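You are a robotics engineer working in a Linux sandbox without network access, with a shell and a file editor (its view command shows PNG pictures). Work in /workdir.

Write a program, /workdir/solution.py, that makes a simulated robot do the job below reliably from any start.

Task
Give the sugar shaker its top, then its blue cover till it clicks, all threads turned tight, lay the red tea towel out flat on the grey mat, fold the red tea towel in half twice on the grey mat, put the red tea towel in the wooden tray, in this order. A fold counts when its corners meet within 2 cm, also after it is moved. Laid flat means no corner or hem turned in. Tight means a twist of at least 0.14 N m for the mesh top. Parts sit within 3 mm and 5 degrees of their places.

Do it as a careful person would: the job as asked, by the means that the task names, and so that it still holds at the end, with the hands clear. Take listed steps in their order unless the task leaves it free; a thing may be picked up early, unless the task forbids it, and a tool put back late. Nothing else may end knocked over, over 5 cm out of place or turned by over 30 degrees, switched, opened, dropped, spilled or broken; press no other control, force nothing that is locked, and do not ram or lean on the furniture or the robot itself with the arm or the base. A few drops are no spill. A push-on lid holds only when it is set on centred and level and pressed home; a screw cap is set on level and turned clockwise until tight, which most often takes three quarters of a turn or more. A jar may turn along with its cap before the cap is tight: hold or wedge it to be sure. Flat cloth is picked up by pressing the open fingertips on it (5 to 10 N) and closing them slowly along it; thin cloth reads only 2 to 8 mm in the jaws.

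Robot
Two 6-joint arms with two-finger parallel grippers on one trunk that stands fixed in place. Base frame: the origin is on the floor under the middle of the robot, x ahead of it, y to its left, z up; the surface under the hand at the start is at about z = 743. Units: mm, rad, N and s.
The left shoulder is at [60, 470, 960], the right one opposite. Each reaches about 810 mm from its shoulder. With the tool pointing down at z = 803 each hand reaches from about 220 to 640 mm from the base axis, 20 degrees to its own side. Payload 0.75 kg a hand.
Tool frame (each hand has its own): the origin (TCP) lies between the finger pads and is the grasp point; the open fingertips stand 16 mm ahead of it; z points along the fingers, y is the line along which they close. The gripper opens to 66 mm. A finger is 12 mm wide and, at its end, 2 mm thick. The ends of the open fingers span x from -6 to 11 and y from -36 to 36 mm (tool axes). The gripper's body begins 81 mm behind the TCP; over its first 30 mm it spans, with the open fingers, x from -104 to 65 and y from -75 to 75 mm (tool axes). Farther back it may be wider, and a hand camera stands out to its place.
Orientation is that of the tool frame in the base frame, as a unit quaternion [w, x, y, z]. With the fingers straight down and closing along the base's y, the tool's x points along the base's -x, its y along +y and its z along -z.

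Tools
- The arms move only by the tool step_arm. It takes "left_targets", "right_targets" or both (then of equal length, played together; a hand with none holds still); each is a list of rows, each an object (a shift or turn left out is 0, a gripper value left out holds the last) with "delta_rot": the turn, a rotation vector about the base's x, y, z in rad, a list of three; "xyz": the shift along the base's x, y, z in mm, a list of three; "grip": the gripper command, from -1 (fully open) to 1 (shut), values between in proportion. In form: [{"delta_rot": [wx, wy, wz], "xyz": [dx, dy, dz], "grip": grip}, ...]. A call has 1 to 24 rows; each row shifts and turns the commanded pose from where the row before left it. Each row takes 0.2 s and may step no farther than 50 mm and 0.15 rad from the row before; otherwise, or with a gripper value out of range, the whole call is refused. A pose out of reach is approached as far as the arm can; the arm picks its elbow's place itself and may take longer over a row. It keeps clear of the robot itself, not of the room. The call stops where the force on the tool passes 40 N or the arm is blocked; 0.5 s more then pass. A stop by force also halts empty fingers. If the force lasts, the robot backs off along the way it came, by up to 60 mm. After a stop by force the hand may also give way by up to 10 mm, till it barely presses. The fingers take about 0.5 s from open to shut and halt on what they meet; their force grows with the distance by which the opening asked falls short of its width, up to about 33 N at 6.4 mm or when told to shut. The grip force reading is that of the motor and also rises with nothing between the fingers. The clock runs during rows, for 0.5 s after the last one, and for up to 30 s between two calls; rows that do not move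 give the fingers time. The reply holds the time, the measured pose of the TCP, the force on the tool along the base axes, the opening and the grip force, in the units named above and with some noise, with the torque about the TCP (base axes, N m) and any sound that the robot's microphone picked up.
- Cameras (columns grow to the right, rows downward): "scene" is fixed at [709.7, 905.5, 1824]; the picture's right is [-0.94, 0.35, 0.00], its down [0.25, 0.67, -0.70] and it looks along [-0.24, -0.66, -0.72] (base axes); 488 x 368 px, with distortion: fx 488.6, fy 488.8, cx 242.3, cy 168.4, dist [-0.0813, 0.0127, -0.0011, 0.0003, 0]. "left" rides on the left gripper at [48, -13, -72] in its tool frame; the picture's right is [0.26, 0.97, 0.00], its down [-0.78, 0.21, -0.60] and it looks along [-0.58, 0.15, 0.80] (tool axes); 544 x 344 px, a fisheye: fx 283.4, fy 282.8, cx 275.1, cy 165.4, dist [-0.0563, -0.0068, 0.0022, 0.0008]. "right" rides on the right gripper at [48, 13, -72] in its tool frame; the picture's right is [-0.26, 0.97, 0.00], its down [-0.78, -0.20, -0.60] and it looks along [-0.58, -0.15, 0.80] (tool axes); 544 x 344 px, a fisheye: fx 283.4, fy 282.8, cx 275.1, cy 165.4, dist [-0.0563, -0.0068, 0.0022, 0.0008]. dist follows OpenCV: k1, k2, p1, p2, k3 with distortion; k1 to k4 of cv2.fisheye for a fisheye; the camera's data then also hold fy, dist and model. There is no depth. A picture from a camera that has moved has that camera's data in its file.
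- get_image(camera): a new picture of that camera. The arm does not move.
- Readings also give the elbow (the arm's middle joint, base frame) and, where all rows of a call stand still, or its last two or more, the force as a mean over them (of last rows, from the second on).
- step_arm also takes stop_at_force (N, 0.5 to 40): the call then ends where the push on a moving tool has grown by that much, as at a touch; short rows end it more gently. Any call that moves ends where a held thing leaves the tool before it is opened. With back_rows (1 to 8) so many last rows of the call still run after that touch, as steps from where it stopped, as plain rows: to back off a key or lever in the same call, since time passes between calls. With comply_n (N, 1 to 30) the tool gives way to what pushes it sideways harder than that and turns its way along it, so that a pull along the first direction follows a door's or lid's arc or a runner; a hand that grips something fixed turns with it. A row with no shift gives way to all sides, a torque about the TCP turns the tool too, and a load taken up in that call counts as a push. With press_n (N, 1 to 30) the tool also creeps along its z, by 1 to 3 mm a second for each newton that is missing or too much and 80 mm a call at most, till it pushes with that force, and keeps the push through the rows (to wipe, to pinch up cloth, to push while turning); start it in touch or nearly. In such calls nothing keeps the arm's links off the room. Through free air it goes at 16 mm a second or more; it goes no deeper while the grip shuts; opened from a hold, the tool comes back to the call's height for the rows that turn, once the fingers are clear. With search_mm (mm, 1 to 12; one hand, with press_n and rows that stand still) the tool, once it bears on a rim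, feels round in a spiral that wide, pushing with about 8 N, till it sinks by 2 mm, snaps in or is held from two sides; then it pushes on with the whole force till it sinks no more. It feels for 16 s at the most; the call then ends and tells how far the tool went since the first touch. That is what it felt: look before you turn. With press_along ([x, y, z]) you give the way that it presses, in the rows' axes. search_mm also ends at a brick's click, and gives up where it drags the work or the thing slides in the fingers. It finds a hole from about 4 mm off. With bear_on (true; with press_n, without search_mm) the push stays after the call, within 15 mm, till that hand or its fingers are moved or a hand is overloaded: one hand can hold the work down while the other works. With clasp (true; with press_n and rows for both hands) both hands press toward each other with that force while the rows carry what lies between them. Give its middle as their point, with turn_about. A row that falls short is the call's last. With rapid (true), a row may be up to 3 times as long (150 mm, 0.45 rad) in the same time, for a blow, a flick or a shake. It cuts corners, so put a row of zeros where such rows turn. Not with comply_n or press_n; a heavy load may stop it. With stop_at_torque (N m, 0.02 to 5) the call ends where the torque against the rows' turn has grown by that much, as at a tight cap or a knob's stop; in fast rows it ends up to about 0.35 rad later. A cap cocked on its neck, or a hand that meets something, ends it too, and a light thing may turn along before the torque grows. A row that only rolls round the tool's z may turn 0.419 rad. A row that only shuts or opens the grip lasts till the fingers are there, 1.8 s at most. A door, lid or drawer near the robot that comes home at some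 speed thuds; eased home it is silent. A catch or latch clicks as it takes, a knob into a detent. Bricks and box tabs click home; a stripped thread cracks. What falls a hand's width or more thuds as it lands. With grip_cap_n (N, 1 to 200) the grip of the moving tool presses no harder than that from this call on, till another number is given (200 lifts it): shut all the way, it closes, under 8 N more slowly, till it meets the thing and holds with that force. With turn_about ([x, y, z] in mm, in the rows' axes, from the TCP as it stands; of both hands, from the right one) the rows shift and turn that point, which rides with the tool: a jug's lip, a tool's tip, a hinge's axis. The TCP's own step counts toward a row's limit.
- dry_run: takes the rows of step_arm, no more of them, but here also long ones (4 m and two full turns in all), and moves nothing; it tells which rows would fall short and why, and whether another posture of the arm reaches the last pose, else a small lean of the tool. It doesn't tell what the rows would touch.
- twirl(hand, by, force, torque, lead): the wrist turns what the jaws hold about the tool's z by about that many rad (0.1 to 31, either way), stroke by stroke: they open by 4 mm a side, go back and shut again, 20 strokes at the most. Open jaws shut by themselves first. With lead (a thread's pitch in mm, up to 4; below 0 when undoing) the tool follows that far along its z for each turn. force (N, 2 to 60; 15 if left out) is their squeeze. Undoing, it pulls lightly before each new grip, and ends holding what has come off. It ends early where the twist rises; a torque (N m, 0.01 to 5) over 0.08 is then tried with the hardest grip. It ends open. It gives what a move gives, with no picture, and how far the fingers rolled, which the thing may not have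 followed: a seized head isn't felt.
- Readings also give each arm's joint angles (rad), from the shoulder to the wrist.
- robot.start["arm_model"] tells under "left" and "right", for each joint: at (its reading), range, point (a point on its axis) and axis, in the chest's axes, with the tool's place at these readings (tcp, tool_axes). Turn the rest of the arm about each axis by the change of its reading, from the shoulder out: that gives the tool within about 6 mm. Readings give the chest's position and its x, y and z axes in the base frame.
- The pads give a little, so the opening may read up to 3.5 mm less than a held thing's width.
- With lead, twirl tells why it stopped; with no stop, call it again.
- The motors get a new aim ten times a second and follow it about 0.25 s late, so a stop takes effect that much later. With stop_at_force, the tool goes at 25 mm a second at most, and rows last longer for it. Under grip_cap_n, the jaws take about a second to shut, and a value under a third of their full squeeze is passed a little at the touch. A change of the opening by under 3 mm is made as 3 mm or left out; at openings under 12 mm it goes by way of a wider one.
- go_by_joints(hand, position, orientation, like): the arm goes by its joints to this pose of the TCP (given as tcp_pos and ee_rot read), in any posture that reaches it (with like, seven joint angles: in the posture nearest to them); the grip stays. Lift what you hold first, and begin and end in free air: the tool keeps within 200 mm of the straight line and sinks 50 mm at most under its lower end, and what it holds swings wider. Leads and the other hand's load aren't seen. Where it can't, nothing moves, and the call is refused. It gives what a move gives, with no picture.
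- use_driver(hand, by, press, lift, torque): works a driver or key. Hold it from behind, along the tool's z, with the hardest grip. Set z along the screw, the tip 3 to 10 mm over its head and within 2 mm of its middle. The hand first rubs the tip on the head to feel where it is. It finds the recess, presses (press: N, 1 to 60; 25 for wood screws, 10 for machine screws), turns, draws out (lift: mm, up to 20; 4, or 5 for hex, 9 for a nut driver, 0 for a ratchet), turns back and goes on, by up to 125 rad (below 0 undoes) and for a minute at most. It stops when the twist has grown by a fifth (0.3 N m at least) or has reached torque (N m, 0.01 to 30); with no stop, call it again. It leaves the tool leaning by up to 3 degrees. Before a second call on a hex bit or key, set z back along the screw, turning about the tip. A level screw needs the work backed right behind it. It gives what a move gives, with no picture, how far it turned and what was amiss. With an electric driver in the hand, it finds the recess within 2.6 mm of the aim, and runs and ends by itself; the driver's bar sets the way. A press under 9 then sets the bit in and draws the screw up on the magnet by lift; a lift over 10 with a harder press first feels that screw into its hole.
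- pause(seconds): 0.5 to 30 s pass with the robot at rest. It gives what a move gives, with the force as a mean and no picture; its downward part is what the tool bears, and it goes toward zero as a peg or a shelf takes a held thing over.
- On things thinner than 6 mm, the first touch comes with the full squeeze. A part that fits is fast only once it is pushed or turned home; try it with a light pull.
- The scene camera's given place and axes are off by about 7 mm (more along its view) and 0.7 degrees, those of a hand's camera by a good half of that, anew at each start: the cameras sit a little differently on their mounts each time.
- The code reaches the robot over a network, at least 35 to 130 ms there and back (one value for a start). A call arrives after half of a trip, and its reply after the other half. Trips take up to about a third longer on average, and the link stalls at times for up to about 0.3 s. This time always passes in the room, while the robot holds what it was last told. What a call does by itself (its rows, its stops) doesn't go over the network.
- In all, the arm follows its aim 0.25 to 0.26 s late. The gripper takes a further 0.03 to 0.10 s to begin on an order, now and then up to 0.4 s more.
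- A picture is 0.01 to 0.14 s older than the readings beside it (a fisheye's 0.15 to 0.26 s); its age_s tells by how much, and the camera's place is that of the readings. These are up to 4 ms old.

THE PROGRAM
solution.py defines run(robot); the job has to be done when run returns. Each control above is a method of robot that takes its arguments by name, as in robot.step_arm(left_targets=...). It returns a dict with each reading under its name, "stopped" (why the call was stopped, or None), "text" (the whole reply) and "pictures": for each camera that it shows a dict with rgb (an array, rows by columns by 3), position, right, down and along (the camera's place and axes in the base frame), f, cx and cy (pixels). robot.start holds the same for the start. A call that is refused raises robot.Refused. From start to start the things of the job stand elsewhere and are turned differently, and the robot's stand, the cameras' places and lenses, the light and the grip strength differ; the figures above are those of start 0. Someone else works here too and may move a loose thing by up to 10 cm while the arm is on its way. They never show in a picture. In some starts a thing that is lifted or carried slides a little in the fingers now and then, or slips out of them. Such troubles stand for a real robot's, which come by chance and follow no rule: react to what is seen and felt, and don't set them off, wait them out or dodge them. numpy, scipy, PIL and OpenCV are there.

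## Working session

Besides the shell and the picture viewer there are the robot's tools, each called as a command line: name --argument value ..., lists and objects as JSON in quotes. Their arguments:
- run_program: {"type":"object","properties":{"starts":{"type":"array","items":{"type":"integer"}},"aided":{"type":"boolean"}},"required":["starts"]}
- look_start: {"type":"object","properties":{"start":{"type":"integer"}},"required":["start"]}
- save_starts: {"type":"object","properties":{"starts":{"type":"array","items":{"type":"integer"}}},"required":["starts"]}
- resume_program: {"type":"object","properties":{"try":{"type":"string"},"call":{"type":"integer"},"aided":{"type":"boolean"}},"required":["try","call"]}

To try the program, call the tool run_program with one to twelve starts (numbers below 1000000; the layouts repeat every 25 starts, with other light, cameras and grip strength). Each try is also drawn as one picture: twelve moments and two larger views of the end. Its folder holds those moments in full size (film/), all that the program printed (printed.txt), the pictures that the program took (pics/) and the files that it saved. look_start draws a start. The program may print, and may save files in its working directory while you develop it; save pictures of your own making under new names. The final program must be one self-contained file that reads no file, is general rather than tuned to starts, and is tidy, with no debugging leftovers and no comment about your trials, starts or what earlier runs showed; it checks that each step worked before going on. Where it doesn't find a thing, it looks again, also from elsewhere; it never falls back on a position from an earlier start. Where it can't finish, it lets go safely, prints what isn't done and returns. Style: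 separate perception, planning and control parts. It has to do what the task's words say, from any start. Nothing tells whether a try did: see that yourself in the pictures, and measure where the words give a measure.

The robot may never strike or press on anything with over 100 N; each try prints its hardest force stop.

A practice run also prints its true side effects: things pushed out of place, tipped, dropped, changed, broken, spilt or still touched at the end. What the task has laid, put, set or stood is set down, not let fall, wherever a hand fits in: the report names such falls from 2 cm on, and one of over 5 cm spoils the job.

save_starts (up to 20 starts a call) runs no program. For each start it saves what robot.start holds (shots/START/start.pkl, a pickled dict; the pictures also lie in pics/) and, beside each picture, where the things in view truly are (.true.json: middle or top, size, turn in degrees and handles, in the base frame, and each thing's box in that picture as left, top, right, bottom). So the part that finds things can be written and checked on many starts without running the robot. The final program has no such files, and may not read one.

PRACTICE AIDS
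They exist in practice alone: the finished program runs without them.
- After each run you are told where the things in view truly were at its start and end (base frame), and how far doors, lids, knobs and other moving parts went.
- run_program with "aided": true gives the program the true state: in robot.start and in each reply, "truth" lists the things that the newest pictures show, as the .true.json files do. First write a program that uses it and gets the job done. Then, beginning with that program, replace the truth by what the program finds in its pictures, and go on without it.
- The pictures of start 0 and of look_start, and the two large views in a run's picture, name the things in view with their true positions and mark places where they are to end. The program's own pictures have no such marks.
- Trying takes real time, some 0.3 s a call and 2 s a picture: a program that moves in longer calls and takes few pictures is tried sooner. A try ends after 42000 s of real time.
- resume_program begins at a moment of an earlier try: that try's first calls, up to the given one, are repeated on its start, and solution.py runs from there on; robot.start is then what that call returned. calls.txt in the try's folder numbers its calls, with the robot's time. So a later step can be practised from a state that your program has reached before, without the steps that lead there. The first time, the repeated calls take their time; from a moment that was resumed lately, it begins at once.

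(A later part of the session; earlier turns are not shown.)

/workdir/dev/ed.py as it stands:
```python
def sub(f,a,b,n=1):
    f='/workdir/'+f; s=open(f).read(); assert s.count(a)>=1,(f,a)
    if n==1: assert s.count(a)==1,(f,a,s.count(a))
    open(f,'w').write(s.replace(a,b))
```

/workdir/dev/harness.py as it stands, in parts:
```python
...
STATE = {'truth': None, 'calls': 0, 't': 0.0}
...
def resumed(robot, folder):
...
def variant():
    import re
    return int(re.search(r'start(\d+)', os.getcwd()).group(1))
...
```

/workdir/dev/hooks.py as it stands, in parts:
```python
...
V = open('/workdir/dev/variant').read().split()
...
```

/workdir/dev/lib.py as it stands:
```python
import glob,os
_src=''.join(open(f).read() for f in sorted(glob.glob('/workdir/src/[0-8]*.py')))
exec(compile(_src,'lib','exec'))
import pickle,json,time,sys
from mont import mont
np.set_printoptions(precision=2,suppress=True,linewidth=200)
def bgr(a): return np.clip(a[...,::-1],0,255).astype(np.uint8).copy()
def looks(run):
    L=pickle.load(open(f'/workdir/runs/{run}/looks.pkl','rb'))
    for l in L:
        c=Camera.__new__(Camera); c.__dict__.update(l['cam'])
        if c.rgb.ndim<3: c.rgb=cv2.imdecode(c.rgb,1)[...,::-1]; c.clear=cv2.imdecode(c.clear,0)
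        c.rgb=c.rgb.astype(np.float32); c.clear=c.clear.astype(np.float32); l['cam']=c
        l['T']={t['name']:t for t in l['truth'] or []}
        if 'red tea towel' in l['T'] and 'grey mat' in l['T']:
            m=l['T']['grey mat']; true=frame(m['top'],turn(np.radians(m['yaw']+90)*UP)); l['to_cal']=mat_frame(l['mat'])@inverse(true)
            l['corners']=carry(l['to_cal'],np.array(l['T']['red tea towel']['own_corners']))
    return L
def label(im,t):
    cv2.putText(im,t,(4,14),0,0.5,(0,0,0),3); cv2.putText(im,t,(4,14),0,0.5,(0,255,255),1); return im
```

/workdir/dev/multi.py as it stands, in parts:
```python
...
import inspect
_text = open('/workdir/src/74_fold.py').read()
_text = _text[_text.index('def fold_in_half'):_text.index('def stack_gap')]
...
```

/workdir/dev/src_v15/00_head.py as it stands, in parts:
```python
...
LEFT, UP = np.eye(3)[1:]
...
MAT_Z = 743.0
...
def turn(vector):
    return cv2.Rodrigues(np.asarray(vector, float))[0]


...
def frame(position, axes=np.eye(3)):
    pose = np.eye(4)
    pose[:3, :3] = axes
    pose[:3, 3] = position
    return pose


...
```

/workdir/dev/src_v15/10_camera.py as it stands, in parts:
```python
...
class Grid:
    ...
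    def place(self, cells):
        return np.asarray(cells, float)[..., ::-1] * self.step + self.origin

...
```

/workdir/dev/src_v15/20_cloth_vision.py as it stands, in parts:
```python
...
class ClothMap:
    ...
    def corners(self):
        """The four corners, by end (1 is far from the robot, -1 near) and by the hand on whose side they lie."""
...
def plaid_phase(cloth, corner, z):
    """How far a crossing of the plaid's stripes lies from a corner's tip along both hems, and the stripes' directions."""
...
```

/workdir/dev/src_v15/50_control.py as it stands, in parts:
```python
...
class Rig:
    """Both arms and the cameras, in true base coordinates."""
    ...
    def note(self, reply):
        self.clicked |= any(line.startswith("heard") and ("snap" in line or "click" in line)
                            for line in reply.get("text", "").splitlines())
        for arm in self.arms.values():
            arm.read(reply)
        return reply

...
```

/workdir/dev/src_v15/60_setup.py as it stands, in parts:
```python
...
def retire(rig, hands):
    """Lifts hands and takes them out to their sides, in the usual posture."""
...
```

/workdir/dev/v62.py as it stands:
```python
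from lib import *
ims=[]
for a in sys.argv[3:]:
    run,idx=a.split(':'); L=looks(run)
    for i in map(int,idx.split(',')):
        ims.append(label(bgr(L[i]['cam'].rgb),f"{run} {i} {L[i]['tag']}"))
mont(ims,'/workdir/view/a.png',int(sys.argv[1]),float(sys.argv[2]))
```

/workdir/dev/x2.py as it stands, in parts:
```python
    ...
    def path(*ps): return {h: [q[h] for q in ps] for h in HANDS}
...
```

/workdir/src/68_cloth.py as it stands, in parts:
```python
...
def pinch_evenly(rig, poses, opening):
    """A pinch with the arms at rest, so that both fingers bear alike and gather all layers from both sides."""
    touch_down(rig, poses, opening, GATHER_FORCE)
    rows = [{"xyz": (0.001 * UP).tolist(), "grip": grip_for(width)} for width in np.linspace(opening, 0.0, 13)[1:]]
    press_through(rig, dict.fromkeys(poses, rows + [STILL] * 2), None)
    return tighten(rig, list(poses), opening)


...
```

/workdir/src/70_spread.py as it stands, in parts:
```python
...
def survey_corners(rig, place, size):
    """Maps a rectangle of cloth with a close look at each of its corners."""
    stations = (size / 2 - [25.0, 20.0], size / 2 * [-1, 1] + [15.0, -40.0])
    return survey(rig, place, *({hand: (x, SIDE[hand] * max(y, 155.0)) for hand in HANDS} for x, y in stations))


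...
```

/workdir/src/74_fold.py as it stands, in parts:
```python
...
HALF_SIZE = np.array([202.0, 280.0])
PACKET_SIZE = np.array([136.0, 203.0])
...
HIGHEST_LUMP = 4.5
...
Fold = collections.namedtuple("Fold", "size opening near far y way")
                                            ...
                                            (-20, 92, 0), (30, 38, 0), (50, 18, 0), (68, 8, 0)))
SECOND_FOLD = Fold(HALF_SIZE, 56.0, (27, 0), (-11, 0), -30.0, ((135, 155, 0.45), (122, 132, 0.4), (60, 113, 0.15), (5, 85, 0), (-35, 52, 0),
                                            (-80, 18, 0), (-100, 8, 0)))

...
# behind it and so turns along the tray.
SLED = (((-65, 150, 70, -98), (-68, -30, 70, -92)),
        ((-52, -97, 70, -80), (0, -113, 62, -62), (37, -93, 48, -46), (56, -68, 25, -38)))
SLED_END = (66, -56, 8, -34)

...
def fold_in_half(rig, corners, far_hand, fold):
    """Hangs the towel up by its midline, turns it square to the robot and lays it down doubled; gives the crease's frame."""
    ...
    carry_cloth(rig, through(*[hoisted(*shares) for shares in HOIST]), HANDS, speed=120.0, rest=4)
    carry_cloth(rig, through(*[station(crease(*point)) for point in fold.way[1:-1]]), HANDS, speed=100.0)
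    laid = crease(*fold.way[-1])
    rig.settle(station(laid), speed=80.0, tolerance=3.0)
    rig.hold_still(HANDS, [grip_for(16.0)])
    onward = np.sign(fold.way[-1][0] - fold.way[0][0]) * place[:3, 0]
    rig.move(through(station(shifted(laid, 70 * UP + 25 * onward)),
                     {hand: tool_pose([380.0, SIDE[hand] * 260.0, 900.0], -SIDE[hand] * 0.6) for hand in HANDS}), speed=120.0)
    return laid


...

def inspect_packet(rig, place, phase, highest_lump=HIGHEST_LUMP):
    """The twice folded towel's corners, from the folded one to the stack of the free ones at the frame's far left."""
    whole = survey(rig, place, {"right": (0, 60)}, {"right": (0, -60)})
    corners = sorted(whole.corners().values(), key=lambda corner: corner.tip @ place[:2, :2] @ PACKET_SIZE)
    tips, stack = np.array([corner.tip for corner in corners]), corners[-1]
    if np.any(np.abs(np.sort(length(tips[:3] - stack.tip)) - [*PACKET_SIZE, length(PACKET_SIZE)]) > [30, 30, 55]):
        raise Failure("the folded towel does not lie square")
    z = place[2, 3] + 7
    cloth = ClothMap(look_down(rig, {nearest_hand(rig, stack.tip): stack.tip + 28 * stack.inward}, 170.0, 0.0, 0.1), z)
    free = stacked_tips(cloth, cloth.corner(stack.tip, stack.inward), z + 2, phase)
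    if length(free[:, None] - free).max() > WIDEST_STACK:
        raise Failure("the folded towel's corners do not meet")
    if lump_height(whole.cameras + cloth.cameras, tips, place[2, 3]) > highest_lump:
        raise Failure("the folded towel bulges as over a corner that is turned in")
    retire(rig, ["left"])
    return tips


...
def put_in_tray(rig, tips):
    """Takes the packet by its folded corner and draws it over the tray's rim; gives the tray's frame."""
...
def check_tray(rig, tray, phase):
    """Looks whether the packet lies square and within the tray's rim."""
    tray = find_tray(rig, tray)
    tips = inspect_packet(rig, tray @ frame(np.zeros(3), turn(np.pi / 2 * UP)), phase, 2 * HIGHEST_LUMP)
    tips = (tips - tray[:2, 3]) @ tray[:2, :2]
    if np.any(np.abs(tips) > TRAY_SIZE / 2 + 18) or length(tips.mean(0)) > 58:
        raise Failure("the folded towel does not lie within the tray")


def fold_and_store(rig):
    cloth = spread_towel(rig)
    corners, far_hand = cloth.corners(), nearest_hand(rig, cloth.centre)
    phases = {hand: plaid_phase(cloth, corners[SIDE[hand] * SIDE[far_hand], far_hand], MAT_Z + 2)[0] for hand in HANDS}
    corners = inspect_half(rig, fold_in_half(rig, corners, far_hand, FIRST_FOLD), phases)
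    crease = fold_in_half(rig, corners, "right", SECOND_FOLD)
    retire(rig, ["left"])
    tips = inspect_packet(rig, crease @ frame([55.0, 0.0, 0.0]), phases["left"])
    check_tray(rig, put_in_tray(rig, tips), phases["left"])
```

View /workdir/view/a.png

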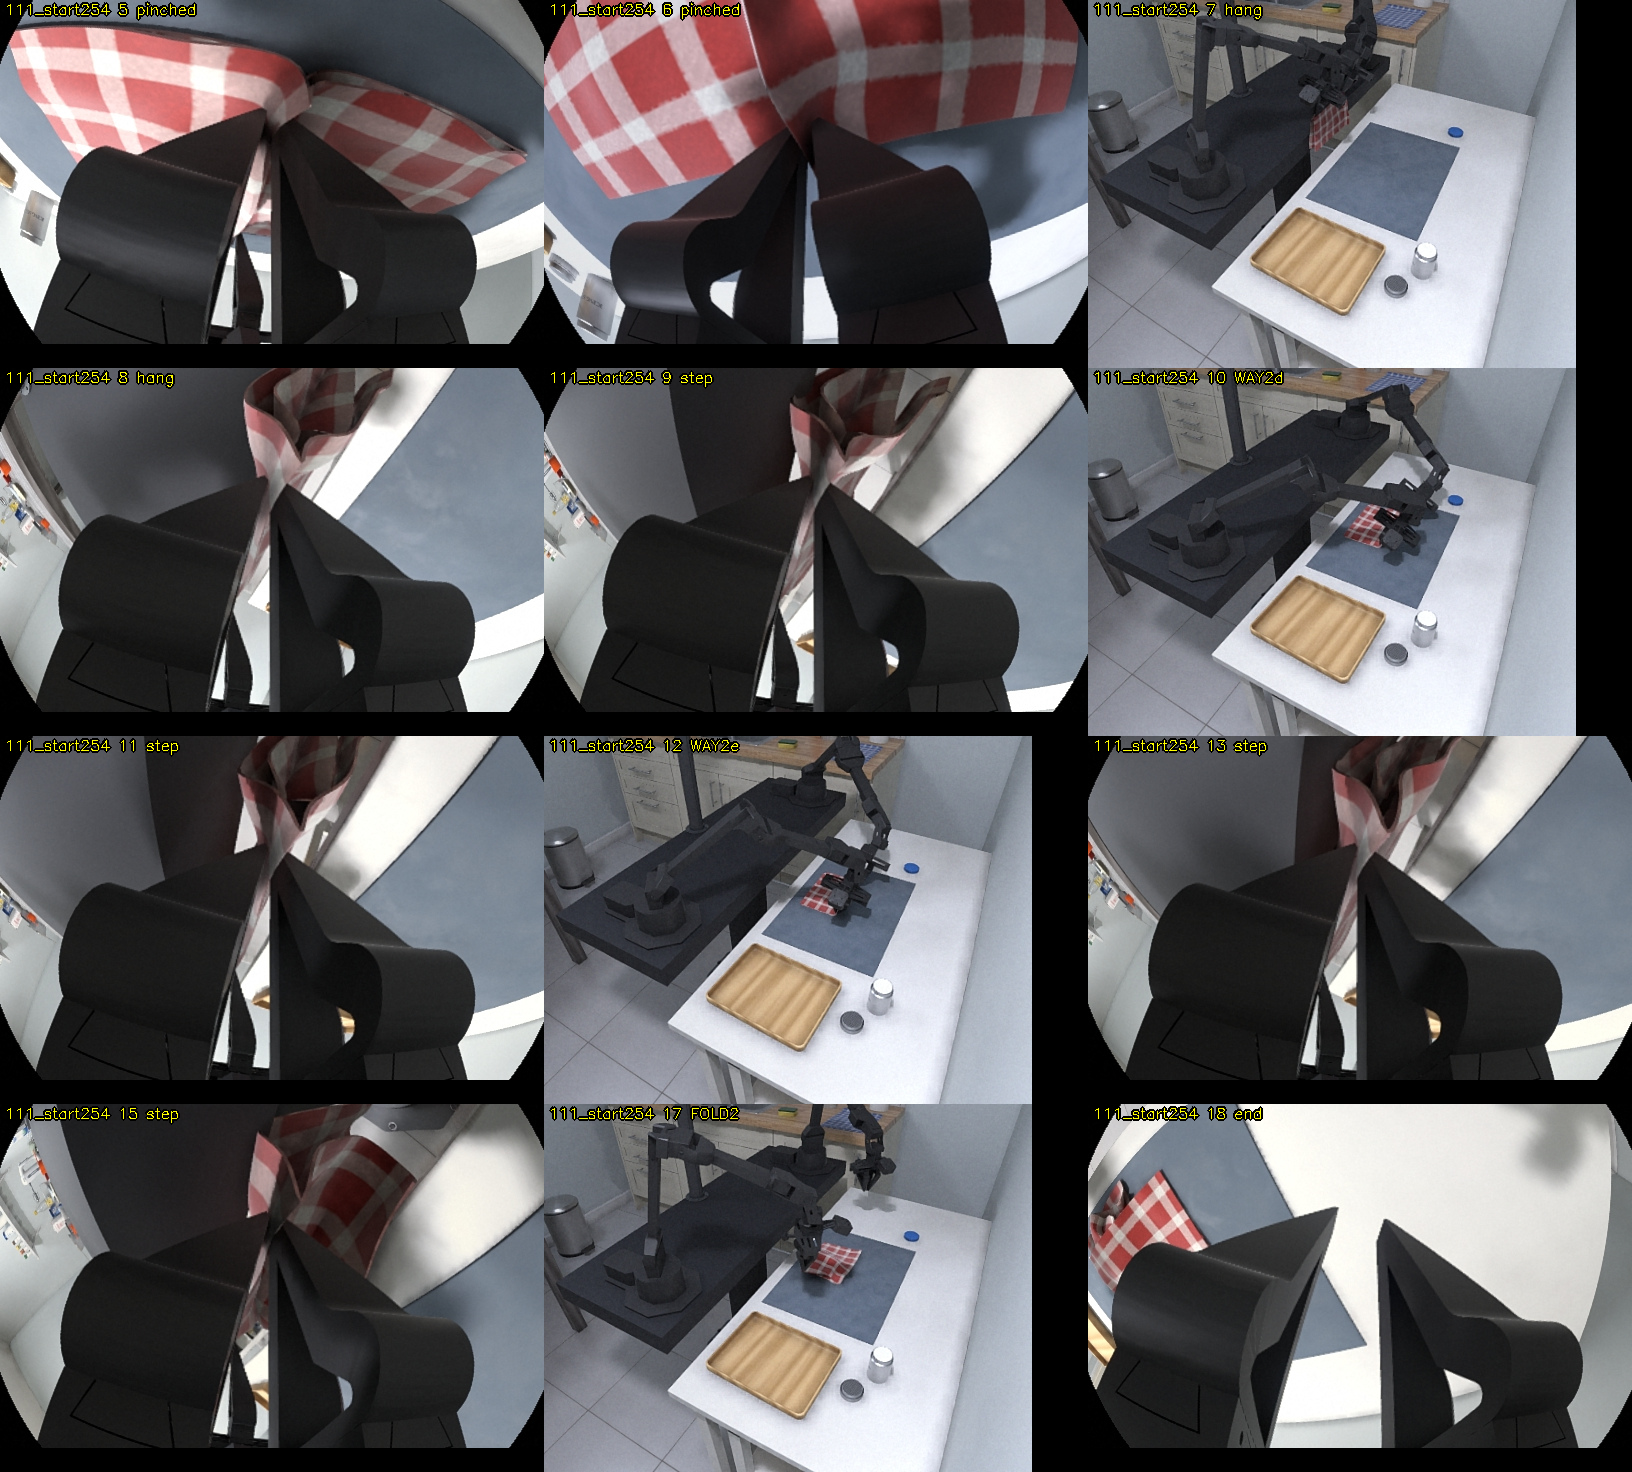

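```bash
cd /workdir && cat src/20_cloth_vision.py; cat dev/bstat.py; cat src/90_run.py
```

```text
# ======================================================================================
# Perception: the towel
# ======================================================================================

def redness(camera):
    """How far each pixel's hue lies toward the towel's red; about 0 for the table, the mat and the wood."""
    red, green, blue = np.log(cv2.GaussianBlur(camera.rgb, (0, 0), 0.7) + 10.0).transpose(2, 0, 1)
    hue = red + blue - 2 * green
    plain = (np.abs(hue) < 0.09) & (green > np.log(80.0))
    hue = hue - (np.median(hue[plain]) if plain.any() else 0.0)
    return np.where((red > green + 0.05) & (red > np.log(45.0)), hue, 0.0).astype(np.float32)


Corner = collections.namedtuple("Corner", "tip inward bluntness")


class ClothMap:
    """The towel's footprint; nearer cameras count far more."""

    STEP = 1.5

    def __init__(self, cameras, z=MAT_Z + 2):
        self.cameras, self.grid = cameras, Grid(TABLE_AREA, self.STEP)
        points = np.dstack([self.grid.xy, np.full(self.grid.xy.shape[:2], z)])
        votes = np.zeros(points.shape[:2])
        for camera in cameras:
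            pixels, nearness = camera.project(points), (200 / length(points - camera.position)) ** 6
            valid, hue = camera.sees(pixels), sample(redness(camera), pixels)
            red = cv2.morphologyEx((hue > 0.1).astype(np.uint8), cv2.MORPH_OPEN, disc(1)) & valid
            cloth = cv2.morphologyEx(red, cv2.MORPH_CLOSE, disc(20))
            votes += cv2.erode(valid.astype(np.uint8), disc(3)) * nearness * (2.0 * cloth - 1)
        contours = cv2.findContours((votes > 0).astype(np.uint8), cv2.RETR_EXTERNAL, cv2.CHAIN_APPROX_NONE)[0]
        if not contours:
            raise Failure("the red towel is not in sight")
        contour = max(contours, key=cv2.contourArea)
        self.mask = cv2.drawContours(np.zeros(votes.shape, np.uint8), [contour], 0, 1, -1)
        beside_bare = cv2.dilate((votes < 0).astype(np.uint8), disc(2))[contour[:, 0, 1], contour[:, 0, 0]] > 0
        self.outline = self.grid.place(contour[beside_bare, 0])
        self.share = self.mask.sum() * self.STEP ** 2 / TOWEL_SIZE.prod()
        self.depths = cv2.distanceTransform(self.mask, cv2.DIST_L2, 5) * self.STEP

    @property
    def centre(self):
        return self.grid.xy[self.mask > 0].mean(0)

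    def depth(self, points):
        """How far inside the footprint these points lie."""
        return sample(self.depths, self.grid.cell(points))

    def dent(self, place, size):
        """How far the outline reaches into a rectangle at the most."""
        inside = np.abs((self.outline - place[:2, 3]) @ place[:2, :2])
        return np.min(size / 2 - inside, axis=1).max()

    def corner(self, near, inward, within=70.0):
        """The outline's tip near a point, the direction that halves it, and how much it lacks of a square corner."""
        close = self.outline[length(self.outline - near[:2]) < within]
        if len(close) < 20:
            raise Failure("a corner of the towel is not where it was expected")
        inward = unit(inward[:2])
        for _ in range(3):
            reach = close @ inward
            tip = close[reach < reach.min() + 2].mean(0)
            offsets = self.outline - tip
            ring, side = np.abs(length(offsets) - 50) < 25, offsets @ [-inward[1], inward[0]]
            hems = [offsets[ring & (sign * side > 0)].astype(np.float32) for sign in (1, -1)]
            if min(map(len, hems)) < 10:
                break
            lines = np.array([cv2.fitLine(hem, cv2.DIST_HUBER, 0, 0.01, 0.01).reshape(2, 2) for hem in hems])
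            inward = unit(np.sign(np.sum(lines[:, 0] * lines[:, 1], 1)) @ lines[:, 0] + 0.01 * inward)
        reach = close @ inward
        return Corner(tip, inward, np.ptp(close[reach < reach.min() + 6] @ [-inward[1], inward[0]]) / 2 - 6)

    def corners(self):
        """The four corners, by end (1 is far from the robot, -1 near) and by the hand on whose side they lie."""
        box = cv2.boxPoints(cv2.minAreaRect(self.grid.xy[self.mask > 0].astype(np.float32)))
        corners = {}
        for end, hand in itertools.product((1, -1), HANDS):
            index = np.argmax((box - box.mean(0)) @ [end / np.ptp(box[:, 0]), SIDE[hand] / np.ptp(box[:, 1])])
            sides = unit(box[[index - 1, index - 3]] - box[index])
            nearest = self.outline[np.argmin(length(self.outline - box[index]))]
            corners[end, hand] = self.corner(nearest, sides.sum(0), 70.0)
        return corners


def fit_rectangle(corners, size):
    """The frame of the rectangle of this size that fits four corners best, and how far one lies off its place at the most."""
    tips = np.array([at_height(corner.tip, MAT_Z) for corner in corners.values()])
    ideal = np.array([[end * size[0] / 2, SIDE[hand] * size[1] / 2, 0.0] for end, hand in corners])
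    place = frame(tips.mean(0), turn(np.arctan2(np.cross(ideal, tips)[:, 2].sum(), np.sum(ideal * tips)) * UP))
    return place, length(carry(place, ideal) - tips).max()


def side_lengths(corners):
    """Of four corners: the lengths of the two sides that lead away from the robot, and of the two others."""
    return (np.array([length(corners[1, hand].tip - corners[-1, hand].tip) for hand in HANDS]),
            np.array([length(corners[end, "left"].tip - corners[end, "right"].tip) for end in (1, -1)]))


def stripes_along(camera, start, end, inward):
    """The share of the pattern's contrast, in a band inside a hem, that stays the same along that hem."""
    shade, best = np.log(camera.rgb[..., 1] + 10), 0.0
    for slant in np.linspace(-12, 12, 7):
        line = np.linspace(start - slant * inward, end + slant * inward, 60)
        band = line[:, None] + np.arange(8.0, 66.0, 2.0)[:, None] * inward
        pixels = camera.project(np.dstack([band, np.full(band.shape[:2], MAT_Z + 5)]))
        values, valid = sample(shade, pixels), camera.sees(pixels)
        if valid.mean() > 0.5:
            values = (values - values[valid].mean()) * valid
            best = max(best, np.var(values.mean(0)) / (np.var(values) + 1e-9) / valid.mean())
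    return best


def plaid_phase(cloth, corner, z):
    """How far a crossing of the plaid's stripes lies from a corner's tip along both hems, and the stripes' directions."""
    camera = min(cloth.cameras, key=lambda camera: length(camera.position[:2] - corner.tip))
    depths, fits = np.mgrid[14.0:92.0, 14.0:92.0].reshape(2, -1).T, []
    angles = 2 * np.pi * depths / PLAID_PERIOD
    waves = np.c_[np.sin(angles), np.cos(angles), np.ones(len(depths))]
    for twist in np.radians(np.arange(-16, 17, 2)):
        axes = turn((heading(corner.inward) - np.pi / 4 + twist) * UP)[:, :2].T
        pixels = camera.project(at_height(corner.tip, z) + depths[None] @ axes)
        red, green, _ = np.log(sample(camera.rgb, pixels)[0] + 10).T
        weights = camera.sees(pixels)[0] * np.exp(-(length(depths - 42) / 42) ** 2)
        terms = np.linalg.lstsq(waves * weights[:, None], (green - red) * weights, rcond=None)[0]
        misfit = length((waves @ terms - green + red) * weights) / (length(weights) + 1e-9)
        fits.append((misfit, np.arctan2(terms[:2], terms[2:4]) * PLAID_PERIOD / (2 * np.pi), axes[:, :2]))
    return min(fits, key=lambda fit: fit[0])[1:]


def stacked_tips(cloth, stack, z, top_phase):
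    """The corners that show in a stack from above: the uppermost by its plaid, and those that stick out under it."""
    phase, axes = plaid_phase(cloth, stack, z)
    close = cloth.outline[length(cloth.outline - stack.tip) < 50]
    return np.array([stack.tip + ((phase - top_phase + 11) % PLAID_PERIOD - 11) @ axes]
                    + [close[np.argmin(close @ level_direction(heading(stack.inward) + side)[:2])] for side in (-0.4, 0, 0.4)])


def crease_across(camera, corner):
    """How clearly a dark line runs across a corner of two layers, as where the upper one's tip is tucked under."""
    axes = turn((heading(corner.inward) - np.pi / 4) * UP)[:, :2].T
    points = at_height(corner.tip, MAT_Z + 3) + np.mgrid[-1:31:0.5, -1:31:0.5].transpose(1, 2, 0) @ axes
    shade = cv2.GaussianBlur(np.log(sample(camera.rgb, camera.project(points))[..., 0] + 10), (0, 0), 1.5)
    return cv2.filter2D(cv2.Sobel(shade, -1, 1, 1), -1, np.eye(13)[::-1].copy())[12:-12, 12:-12].max()


def relief(cameras, points):
    """How high the plaid lies over a raster of points: where its pictures from several places agree best."""
    def blurred(values, width):
        return cv2.GaussianBlur(values.astype(np.float32), (0, 0), width)

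    shades = [blurred(np.log((camera.rgb[..., 0] + 10) / (camera.rgb[..., 1] + 10)), 0.7) for camera in cameras]
    heights, scores = np.arange(-6.0, 32.0), []
    for height in heights:
        views = []
        for camera, shade in zip(cameras, shades):
            pixels = camera.project(points + height * UP)
            values, valid = sample(shade, pixels), camera.sees(pixels)
            views.append(((values - blurred(values * valid, 3) / (blurred(valid, 3) + 1e-3)) * valid, valid))
        sums = np.sum([(blurred(one * two, 5), np.sqrt(blurred(one ** 2 * in_two, 5) * blurred(two ** 2 * in_one, 5)))
                       for (one, in_one), (two, in_two) in itertools.combinations(views, 2)], axis=0)
        scores.append((sums[0] / (sums[1] + 1e-4)).ravel())
    return heights[0] + peak_offsets(np.transpose(scores))[0].reshape(points.shape[:2])


def lump_height(cameras, tips, z):
    """How far a packet bulges on average near the last of its four tips, as it does over a corner that is turned in."""
    hems = unit(sorted(tips[1:3] - tips[3], key=length))
    points = at_height(tips[3], z) + np.mgrid[0:120:1.5, 0:120:1.5].transpose(1, 2, 0) @ np.pad(hems, ((0, 0), (0, 1)))
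    heights = relief(cameras, points)[4:, 4:]
    return heights[:66, :46].mean() - np.percentile(heights, 25)


def lowest_tip(camera, grip):
    """A guess at the lowest point of the towel that hangs from the grip and its width just above, or None."""
    step, across = 1.5, unit(np.cross(grip - camera.position, UP))
    drop, side = np.meshgrid(np.arange(0.0, grip[2] - MAT_Z, step), np.arange(-180.0, 180.0, step), indexing="ij")
    points = grip + side[..., None] * across - drop[..., None] * UP
    pixels = camera.project(points)
    valid = camera.sees(pixels)
    red = cv2.morphologyEx((valid & (sample(redness(camera), pixels) > 0.1)).astype(np.uint8), cv2.MORPH_OPEN,
                           np.ones((3, 1), np.uint8))
    _, labels, stats, _ = cv2.connectedComponentsWithStats(cv2.morphologyEx(red, cv2.MORPH_CLOSE, disc(5)))
    towel = (labels > 0) & (stats[labels, cv2.CC_STAT_AREA] > 400)
    if not towel.any():
        return None
    rows, columns = np.nonzero(towel)
    row, column = rows.max(), int(np.median(columns[rows >= rows.max() - 1]))
    if row + 5 > len(valid) or not valid[row:row + 5, max(column - 4, 0):column + 5].all():
        return None
    _, parts = cv2.connectedComponents(towel[max(row - 17, 0):row + 1].astype(np.uint8))
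    own = parts[-1][towel[row]][0]
    return points[row, column], step * np.sum(parts[0] == own)


def meeting_point(eyes, guesses):
    """The point nearest to the lines of sight from the eyes through the guesses, as low as the lowest line passes."""
    eyes, guesses = np.array(eyes), np.array(guesses)
    rays, distances = unit(guesses - eyes), length(guesses - eyes)
    weights = (np.eye(3) - 0.999 * rays[:, :, None] * rays[:, None]) / distances[:, None, None] ** 2
    point = np.linalg.solve(weights.sum(0), np.einsum("nij,nj->i", weights, guesses))
    return at_height(point, np.min(eyes[:, 2] + rays[:, 2] * length(point - eyes)))


def sheet_heading(headings, widths):
    """The heading of an upright sheet that looks this wide along these headings."""
    candidates = np.radians(np.arange(0.0, 180.0, 3.0))
    shown = np.abs(np.sin(np.array(headings) - candidates[:, None]))
    return candidates[np.argmax(shown @ widths / length(shown))]


# ======================================================================================
# Perception: the tray
# ======================================================================================

def spot_tray(cameras, step):
    """The frame of the middle of the tray's floor, with x along its length, or None."""
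    grid = Grid(TABLE_AREA, step)
    votes = np.zeros(grid.xy.shape[:2])
    for camera in cameras:
        colours, valid = grid.view(camera, TRAY_RIM_Z)
        red, green, blue = np.log((colours + 5) / table_white(camera)).transpose(2, 0, 1)
        wood = (green - blue > 0.15) & (red - green > 0.05) & (red - green < 1.5 * (green - blue)) & (red > -1.5)
        red_cloth = ((red + blue - 2 * green > 0.2) & (red - green > 0.3)).astype(np.uint8)
        covered = cv2.morphologyEx(cv2.morphologyEx(red_cloth, cv2.MORPH_OPEN, disc(1)), cv2.MORPH_CLOSE, disc(13 / step))
        votes += valid * np.where(covered, 0.3, 2.0 * wood - 1)
    votes = np.clip(votes, -1, 1)
    x, y, angle, score = best_rectangle(grid, votes, -votes, TRAY_SIZE, 15.0, np.radians(np.arange(-44, 45, 2)))
    return frame([x, y, TRAY_FLOOR_Z], turn(angle * UP)) if score > 0.4 else None
import sys,glob,re
for d in sorted(glob.glob(f'/workdir/runs/{sys.argv[1]}_*')):
    out=''
    for l in open(d+'/log.txt'):
        if '>>' not in l: continue
        call=l[1:].split()[0]; t=l.split('>> ')[1].strip()
        if t.startswith('< smooth_towel FLAT'): out+=f'\n{d[-4:]}:{call} {l.split()[1][:-1]} '
        elif t.startswith('VARY'): out+=f'V{t[5:]} '
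        elif t.startswith('REL pinched'): out+='w'+'/'.join(re.findall(r'\(([\d.]+),',t))+' '
        elif t.startswith('REL FOLD1'):
            c=eval(re.search(r'\[\[.*\]\]',t)[0]); out+=f'F1 L{c[0][:2]} R{[c[1][0]-c[2][0],c[1][1]-c[2][1]]} '.replace(', ',',')
        elif t.startswith(('REL FOLD2','REL TRAY')):
            c=eval(re.search(r'\[\[.*\]\]',t)[0]); out+=f"| {t[4]} {str([x[:2] for x in c]).replace(' ','')[1:-1]} S{float(t.split(' s ')[1].split()[0]):.0f} "
        elif 'GAP' in t: out+='g'+t.split()[3]+' '
        elif 'lump' in t: out+='l'+t.split()[2]+' '
        elif 'draw_within_reach' in t: out+='DRAW '
        elif 'FAILED' in t and t.split()[1] in ('fold_in_half','inspect_half','inspect_packet','put_in_tray','smooth_towel'): out+='X('+t.split()[1][-6:]+':'+t.split()[-1]+') '
        elif 'DONE' in t: out+='DONE '
    print(out.strip('\n') or d[-4:]+' none')


# ======================================================================================
# The job
# ======================================================================================

def run(robot):
    rig = Rig(robot)
    steps = [("get ready", lambda: persist(rig, lambda count: calibrate(rig), 2)),
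             ("give the sugar shaker its top and its cover", lambda: assemble_shaker(rig)),
             ("lay out and fold the red tea towel and put it in the tray",
              lambda: persist(rig, lambda count: fold_and_store(rig), 16, put_towel_down))]
    try:
        while steps:
            steps[0][1]()
            del steps[0]
        retire(rig, HANDS)
    except Failure as failure:
        print("Stopped:", failure)
    for name, _ in steps:
        print("Not done:", name)
```

```bash
cd /workdir && cat dev/x10.py && python3 - <<'EOF'
import sys; sys.path.insert(0,'dev')
from ed import sub
f='src/74_fold.py'
sub(f,'''SECOND_FOLD = Fold(HALF_SIZE, 56.0, (27, 0), (-11, 0), -30.0, ((135, 155, 0.45), (122, 132, 0.4), (60, 113, 0.15), (5, 85, 0), (-35, 52, 0),
                                            (-80, 18, 0), (-100, 8, 0)))''','''SECOND_FOLD = Fold(HALF_SIZE, 56.0, (25, 0), (-11, 0), -30.0, ((-228, 155, -0.3), (-225, 60, -0.3), (-150, 40, -0.3), (-80, 25, -0.3), (25, 10, -0.3)))''')
sub(f,'''SLED = (((-65, 150, 70, -98), (-68, -30, 70, -92)),
        ((-52, -97, 70, -80), (0, -113, 62, -62), (37, -93, 48, -46), (56, -68, 25, -38)))
SLED_END = (66, -56, 8, -34)''','''SLED = (((65, 150, 70, -82), (68, -30, 70, -88)),
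        ((52, -97, 70, -100), (0, -113, 62, -118), (-37, -93, 48, -134), (-56, -68, 25, -142)))
SLED_END = (-66, -56, 8, -146)''')
sub(f,'''stack of the free ones at the frame's far left."""''','''stack of the free ones at the frame's near left."""''')
sub(f,"corner.tip @ place[:2, :2] @ PACKET_SIZE)","corner.tip @ place[:2, :2] @ (PACKET_SIZE * [-1, 1]))")
sub(f,"turn(np.pi / 2 * UP)), phase, 2 * HIGHEST_LUMP)","turn(-np.pi / 2 * UP)), phase, 2 * HIGHEST_LUMP)")
sub(f,'''crease @ frame([55.0, 0.0, 0.0]), phases["left"])
    check_tray(rig, put_in_tray(rig, tips), phases["left"])''','''crease @ frame([-55.0, 0.0, 0.0]), phases["right"])
    check_tray(rig, put_in_tray(rig, tips), phases["right"])''')
sub(f,"    return laid\n","    return crease(fold.way[-1][0], 0.0, 0.0)\n")
open('dev/hooks2.py','a').write('''
_settle = Rig.settle
def _settled(self, *a, **k):
    r = _settle(self, *a, **k)
    if sys._getframe(1).f_code.co_name == 'fold_in_half': note('>> LAID', '/'.join(str(a.opening) for a in self.arms.values()))
    return r
Rig.settle = _settled
''')
sub('dev/bstat.py',"        elif 'GAP' in t","        elif t.startswith('LAID'): out+='>'+t[5:]+' '\n        elif 'GAP' in t")
EOF
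cat > dev/n19.py <<'EOF'
LIMIT = 1e9
WIDEST_STACK = 40; HIGHEST_LUMP = 20
def experiment(robot):
    rig = resumed(robot, '100_start%d' % variant()); STATE['order'] = [0, 3, 2, 1]
    cloth = survey_corners(rig, frame([405, -55, MAT_Z]), HALF_SIZE); c = cloth.corners()
    phase = plaid_phase(cloth, c[-1, 'right'], MAT_Z + 4)[0]
    crease = fold_in_half(rig, c, "right", SECOND_FOLD._replace(opening=float(V[0])))
    retire(rig, ["left"])
    tips = inspect_packet(rig, crease @ frame([-55.0, 0.0, 0.0]), phase)
    check_tray(rig, put_in_tray(rig, tips), phase)
EOF
echo 64 > dev/variant; dev/build.sh hooks hooks2 n19
```

```text
LIMIT = 760
def vary():
    global ROCKING
    ROCKING = 0.025 * ((variant() + STATE['folds']) % 2); note('>> VARY', ROCKING)
def again(rig):
    fold_and_store(rig)
    if STATE['t'] < 480: raise Failure('again')
def experiment(robot):
    rig = Rig(robot); calibrate(rig); save_cal(rig)
    persist(rig, lambda count: again(rig), 12, put_towel_down)
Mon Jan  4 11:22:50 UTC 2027
```

resume_program --try "109_start254" --call 193 --aided true

```text
start 254: the program ran to its end; ended at 390 s after 41 calls; force stops 0; side effects: none; picture: runs/112_start254/film.png
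truly, at the start (base frame, mm): shaker can middle [657.0, -384.0, 781.0], turned -100.0 degrees; mesh top middle [618.0, -460.0, 750.0], turned -96.0 degrees; blue cover middle [580.0, 264.0, 746.0], turned -94.0 degrees; red tea towel middle [428.0, 341.0, 762.0], its own corners [[390.0, 315.0, 742.0], [424.0, 227.0, 741.0], [496.0, 242.0, 770.0], [512.0, 443.0, 741.0]], 26% lying open; grey mat top [443.0, -60.0, 743.0], turned -90.0 degrees; linen tray top [414.0, -473.0, 745.0], turned -92.0 degrees; wooden tray middle [414.0, -473.0, 752.0], turned -92.0 degrees
truly, at the end (base frame, mm): shaker can middle [657.0, -384.0, 781.0], turned -100.0 degrees; mesh top middle [618.0, -460.0, 750.0], turned -96.0 degrees; blue cover middle [580.0, 264.0, 746.0], turned -94.0 degrees; red tea towel middle [395.0, -6.0, 748.0], its own corners [[346.0, 102.0, 744.0], [345.0, 101.0, 747.0], [330.0, 98.0, 744.0], [328.0, 84.0, 744.0]], 27% lying open; grey mat top [443.0, -60.0, 743.0], turned -90.0 degrees; linen tray top [414.0, -473.0, 745.0], turned -92.0 degrees; wooden tray middle [414.0, -473.0, 752.0], turned -92.0 degrees
EXC Failure('the folded towel bulges as over a corner that is turned in')
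```

```bash
cd /workdir && grep -h ">>\|^.*look" runs/112_start254/log.txt | cut -c1-150 | grep -v "look.*scene" | sed 's/can \[.*//'; cd dev; python3 v62.py 3 1.0 112_start254:5,6,7,8,9,10
```

```text
[3 319s] look 0 left survey 
[4 319s] look 1 right survey 
[6 321s] look 2 left survey 
[7 321s] look 3 right survey 
[7 321s] >> SURVEY  [1, 2, 2, 3] [[205.0, 206.0], [281.0, 283.0]] TRUE [[299, 84, 750], [301, -201, 745], [304, -202, 744], [296, 83, 746]] [286, 3, 2
[8 321s] >> REL before [299, 85, 750] [[-3, -1, -4], [5, -287, -6], [2, -286, -5]] s 287.1 [(65.9, 0), (65.7, 0)]
[16 333s] >> LP left w63.0 tilt -0.005 drift [ 0. -1.  5.] right w63.2 tilt 0.005 drift [0. 1. 1.]
[17 342s] >> LP left w4.3 tilt -0.006 drift [ 2. -2.  5.] right w4.7 tilt 0.005 drift [-0.  2.  1.]
[19 355s] >> EVEN True right [494. -56. 745.] lean 0.10 left [325. -59. 745.] lean 0.45
[21 356s] look 5 left pinched 
[22 356s] look 6 right pinched 
[22 356s] >> REL pinched [291, 36, 746] [[10, 28, -2], [18, -215, -2], [14, -205, -1]] s 243.1 [(3.4, 22), (2.7, 15)]
[29 371s] >> LAID 4.7/2.3
[33 379s] >> REL FOLD2 [342, 101, 744] [[-18, -18, 0], [-16, -4, 0], [-1, -1, 3]] s 25.5 [(15.5, 0), (16.4, 0)]
[37 384s] look 8 right survey 
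[39 386s] look 9 right survey 
[39 386s] >> SURVEY  [0, 3, -2, 4] [[135.0, 149.0], [208.0, 204.0]] TRUE [[342, 100, 744], [341, 99, 747], [326, 96, 744], [324, 82, 744]] [3, 16, 14,
[41 390s] look 10 left inspect_packet 
[41 390s] >> < stacked_tips GAP 16 true 25.5
[41 390s] >> < lump_height 4.7
[41 390s] >> < inspect_packet FAILED the folded towel bulges as over a corner that is turned in
```

View /workdir/view/a.png

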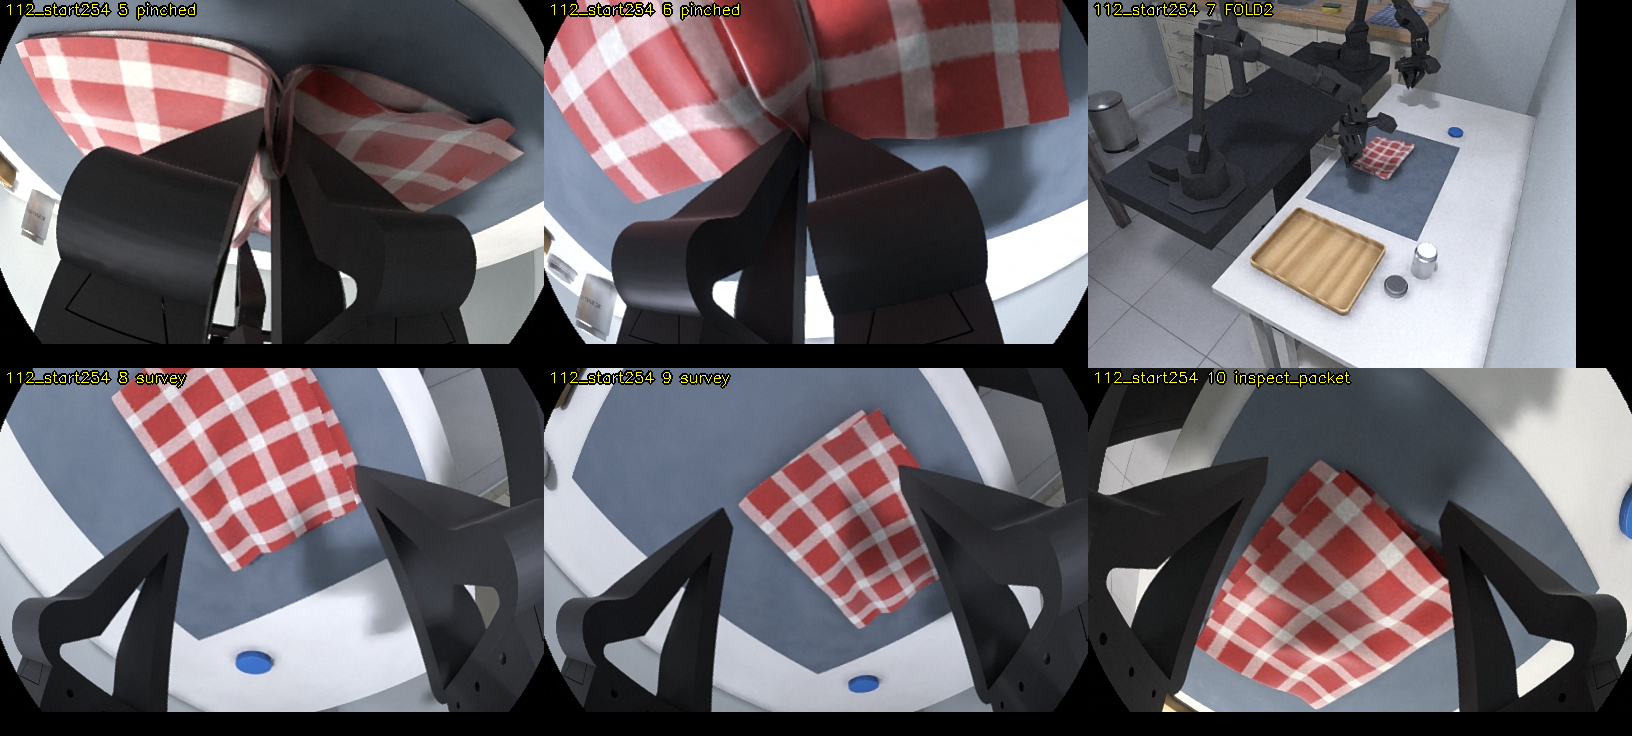

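```bash
cd /workdir && for r in 112 111 110; do grep -h "step_arm" runs/${r}_start254/log.txt | awk '{split($1,a,"["); if (a[2]>=15 && a[2]<=24) print}' | cut -c1-420; echo; done; grep -n "def grip_for" -A6 src/50_control.py; grep -n "def hold_still" -A8 src/50_control.py; grep -n "grip_cap" src/*.py
```

```text
[15 332s]    . step_arm  [2, 2] 3.8s l p[322.4, -62.5, 765.5] F[-1.7, 5.2, 5.9] M[0.13, -0.04, 0.03] w63.0 g0.3 r p[498.2, -51.1, 765.4] F[-2.6, -2.5, 2.7] M[-0.08, 0.16, 0.01] w65.7 g0.1 
[16 333s]    . step_arm {'press_n': 8.0, 'press_along': [0.0, 0.0, -1.0]} [3, 3] 5.6s l p[322.6, -62.4, 765.2] F[-1.1, 6.3, 6.9] M[-0.17, -0.04, -0.08] w63.0 g0.4 r p[498.4, -50.7, 762.5] F[-1.4, -1.6, 12.1] M[0.15, -0.02, 0.03] w63.2 g0.8 
[17 342s]    . step_arm  [14, 14] 45.7s l p[324.3, -63.5, 765.6] F[-1.7, 4.3, 10.1] M[-0.19, -0.11, -0.13] w4.3 g10.2 r p[497.8, -50.1, 762.7] F[1.4, 2.3, 11.4] M[-0.05, 0.14, -0.03] w4.7 g4.1 
[18 352s]    . step_arm  [3] 51.8s r p[497.6, -49.8, 762.8] F[4.7, 5.3, 11.5] M[-0.09, 0.24, -0.02] w2.7 g14.8 
[19 355s]    . step_arm  [3] 12.1s l p[326.5, -62.6, 766.4] F[-1.6, 8.5, 1.7] M[-0.12, -0.08, -0.09] w3.4 g21.6 
[23 361s]    . step_arm  [24, 24] 22.7s l p[196.4, 60.4, 913.7] F[-3.6, 5.6, -1.2] M[-0.05, -0.17, 0.09] w3.4 g21.1 r p[197.6, -114.6, 919.7] F[3.9, 7.4, -1.6] M[-0.05, -0.03, 0.08] w2.2 g12.4 
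[24 362s]    . step_arm  [1, 1] 2.7s l p[196.4, 60.4, 913.7] F[-3.0, 4.9, -0.4] M[-0.03, -0.15, 0.11] w3.4 g21.5 r p[197.6, -114.6, 919.7] F[3.3, 7.2, -0.4] M[-0.06, -0.01, 0.08] w2.2 g13.0 

[15 331s]    . step_arm  [2, 2] 1.8s l p[321.9, -62.9, 765.2] F[-3.3, 9.3, 7.1] M[0.13, 0.07, 0.08] w56.0 g0.0 r p[499.3, -50.8, 768.1] F[2.8, 1.4, 2.1] M[-0.13, 0.08, 0.0] w55.6 g0.0 
[16 333s]    . step_arm {'press_n': 8.0, 'press_along': [0.0, 0.0, -1.0]} [3, 3] 4.1s l p[322.2, -63.1, 765.2] F[-0.9, 0.6, 6.4] M[0.11, 0.08, 0.07] w56.0 g0.1 r p[496.9, -52.0, 762.9] F[2.4, 1.5, 5.7] M[-0.11, 0.17, -0.01] w55.6 g0.1 
[17 341s]    . step_arm  [14, 14] 47.3s l p[323.5, -63.4, 765.6] F[-4.1, 7.5, 9.9] M[-0.21, 0.06, -0.07] w3.8 g30.6 r p[496.4, -51.6, 762.7] F[-0.8, -1.3, 6.7] M[-0.01, 0.07, 0.01] w4.3 g8.7 
[18 342s]    . step_arm  [3] 8.0s r p[496.4, -51.6, 762.7] F[-0.8, -0.7, 5.4] M[-0.06, 0.04, 0.02] w3.8 g19.6 
[22 349s]    . step_arm  [24, 24] 27.8s l p[199.8, 59.6, 915.2] F[-3.0, 3.2, -0.2] M[-0.07, -0.14, 0.11] w2.7 g31.5 r p[196.7, -111.1, 919.6] F[4.5, 8.9, -0.2] M[-0.1, 0.06, 0.12] w3.1 g31.5 
[23 350s]    . step_arm  [1, 1] 3.4s l p[199.8, 59.6, 915.2] F[-4.1, 3.6, -1.1] M[-0.1, -0.15, 0.13] w2.7 g31.1 r p[196.7, -111.1, 919.6] F[4.6, 9.7, -1.2] M[-0.07, 0.03, 0.09] w3.1 g31.4 

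[15 331s]    . step_arm {'press_n': 8.0, 'press_along': [0.0, 0.0, -1.0]} [3, 3] 4.5s l p[318.0, -62.4, 765.1] F[3.0, -8.6, 11.1] M[0.08, -0.02, 0.14] w56.0 g0.0 r p[497.8, -52.5, 762.4] F[-0.9, -1.0, 12.8] M[0.01, 0.24, 0.03] w55.6 g0.1 
[16 341s]    . step_arm  [14, 14] 48.5s l p[318.5, -62.0, 765.1] F[0.7, -5.0, 11.4] M[-0.06, 0.0, -0.07] w5.2 g6.7 r p[497.7, -51.4, 762.6] F[0.6, 1.1, 7.7] M[-0.08, 0.08, -0.03] w4.3 g9.2 
[17 342s]    . step_arm  [3] 9.5s r p[497.7, -51.4, 762.6] F[1.5, 1.8, 8.8] M[-0.07, 0.1, -0.03] w3.4 g20.7 
[18 345s]    . step_arm  [3] 22.5s l p[319.4, -61.8, 765.7] F[0.2, -0.3, 4.4] M[0.03, -0.02, 0.04] w3.8 g30.8 
[22 351s]    . step_arm  [22, 22] 25.3s l p[544.7, 61.1, 908.6] F[-8.9, 4.1, -0.2] M[-0.08, -0.08, 0.05] w3.4 g31.5 r p[547.4, -116.5, 906.9] F[1.8, 3.9, 2.7] M[-0.07, 0.11, 0.01] w3.4 g20.4 

12:def grip_for(opening):
13-    return float(np.clip(1 - 2 * opening / FULL_OPENING, OPEN, SHUT))
14-
15-
16-def read_pose(reply, hand):
17-    w, x, y, z = reply[hand + "_ee_rot"]
18-    return frame(reply[hand + "_tcp_pos"], Rotation.from_quat([x, y, z, w]).as_matrix())
238:    def hold_still(self, hands, grips, **options):
239-        """Rows without a shift, one for each grip value (None keeps the grip)."""
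240-        rows = [{"xyz": [0.0, 0.0, 0.0]} if grip is None else {"grip": grip} for grip in grips]
241-        return self.send({hand: rows for hand in hands}, **options)
```

```bash
cd /workdir && python3 - <<'EOF'
import sys; sys.path.insert(0,'dev')
from ed import sub
sub('src/68_cloth.py','''for width in np.linspace(opening, 0.0, 13)[1:]]''','''for width in [*np.linspace(opening, 13.0, 10)[1:], 0.0]]''')
sub('src/74_fold.py','def inspect_packet(rig, place, phase, highest_lump=HIGHEST_LUMP):','def inspect_packet(rig, place, phase, highest_lump):')
sub('src/74_fold.py','0.0, 0.0]), phases["right"])','0.0, 0.0]), phases["right"], HIGHEST_LUMP)')
sub('dev/n19.py','0.0, 0.0]), phase)','0.0, 0.0]), phase, 20)')
EOF
echo 58 > dev/variant; dev/build.sh hooks hooks2 n19; cat runs/10[0-8]_*/log.txt | grep -A2 "step_arm {'press_n': 7.0.*\[12" | grep "step_arm  \[3\]" | awk '{print $6}' | sort -n | awk '{a[NR]=$1} END {print NR, a[int(NR*.1)], a[int(NR/2)], a[int(NR*.9)]}'
```

```text
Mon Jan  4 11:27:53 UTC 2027
67 4.2s 6.8s 20.9s
```

resume_program --try "109_start254" --call 193 --aided true

```text
start 254: the program ran to its end; ended at 436 s after 75 calls; force stops 0; side effects: none; picture: runs/113_start254/film.png
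truly, at the start (base frame, mm): shaker can middle [657.0, -384.0, 781.0], turned -100.0 degrees; mesh top middle [618.0, -460.0, 750.0], turned -96.0 degrees; blue cover middle [580.0, 264.0, 746.0], turned -94.0 degrees; red tea towel middle [428.0, 341.0, 762.0], its own corners [[390.0, 315.0, 742.0], [424.0, 227.0, 741.0], [496.0, 242.0, 770.0], [512.0, 443.0, 741.0]], 26% lying open; grey mat top [443.0, -60.0, 743.0], turned -90.0 degrees; linen tray top [414.0, -473.0, 745.0], turned -92.0 degrees; wooden tray middle [414.0, -473.0, 752.0], turned -92.0 degrees
truly, at the end (base frame, mm): shaker can middle [657.0, -384.0, 781.0], turned -100.0 degrees; mesh top middle [618.0, -460.0, 750.0], turned -96.0 degrees; blue cover middle [580.0, 264.0, 746.0], turned -94.0 degrees; red tea towel middle [390.0, -497.0, 752.0], its own corners [[489.0, -433.0, 746.0], [480.0, -420.0, 750.0], [479.0, -420.0, 749.0], [484.0, -425.0, 746.0]], 25% lying open; grey mat top [443.0, -60.0, 743.0], turned -90.0 degrees; linen tray top [414.0, -473.0, 745.0], turned -92.0 degrees; wooden tray middle [414.0, -473.0, 752.0], turned -92.0 degrees
```

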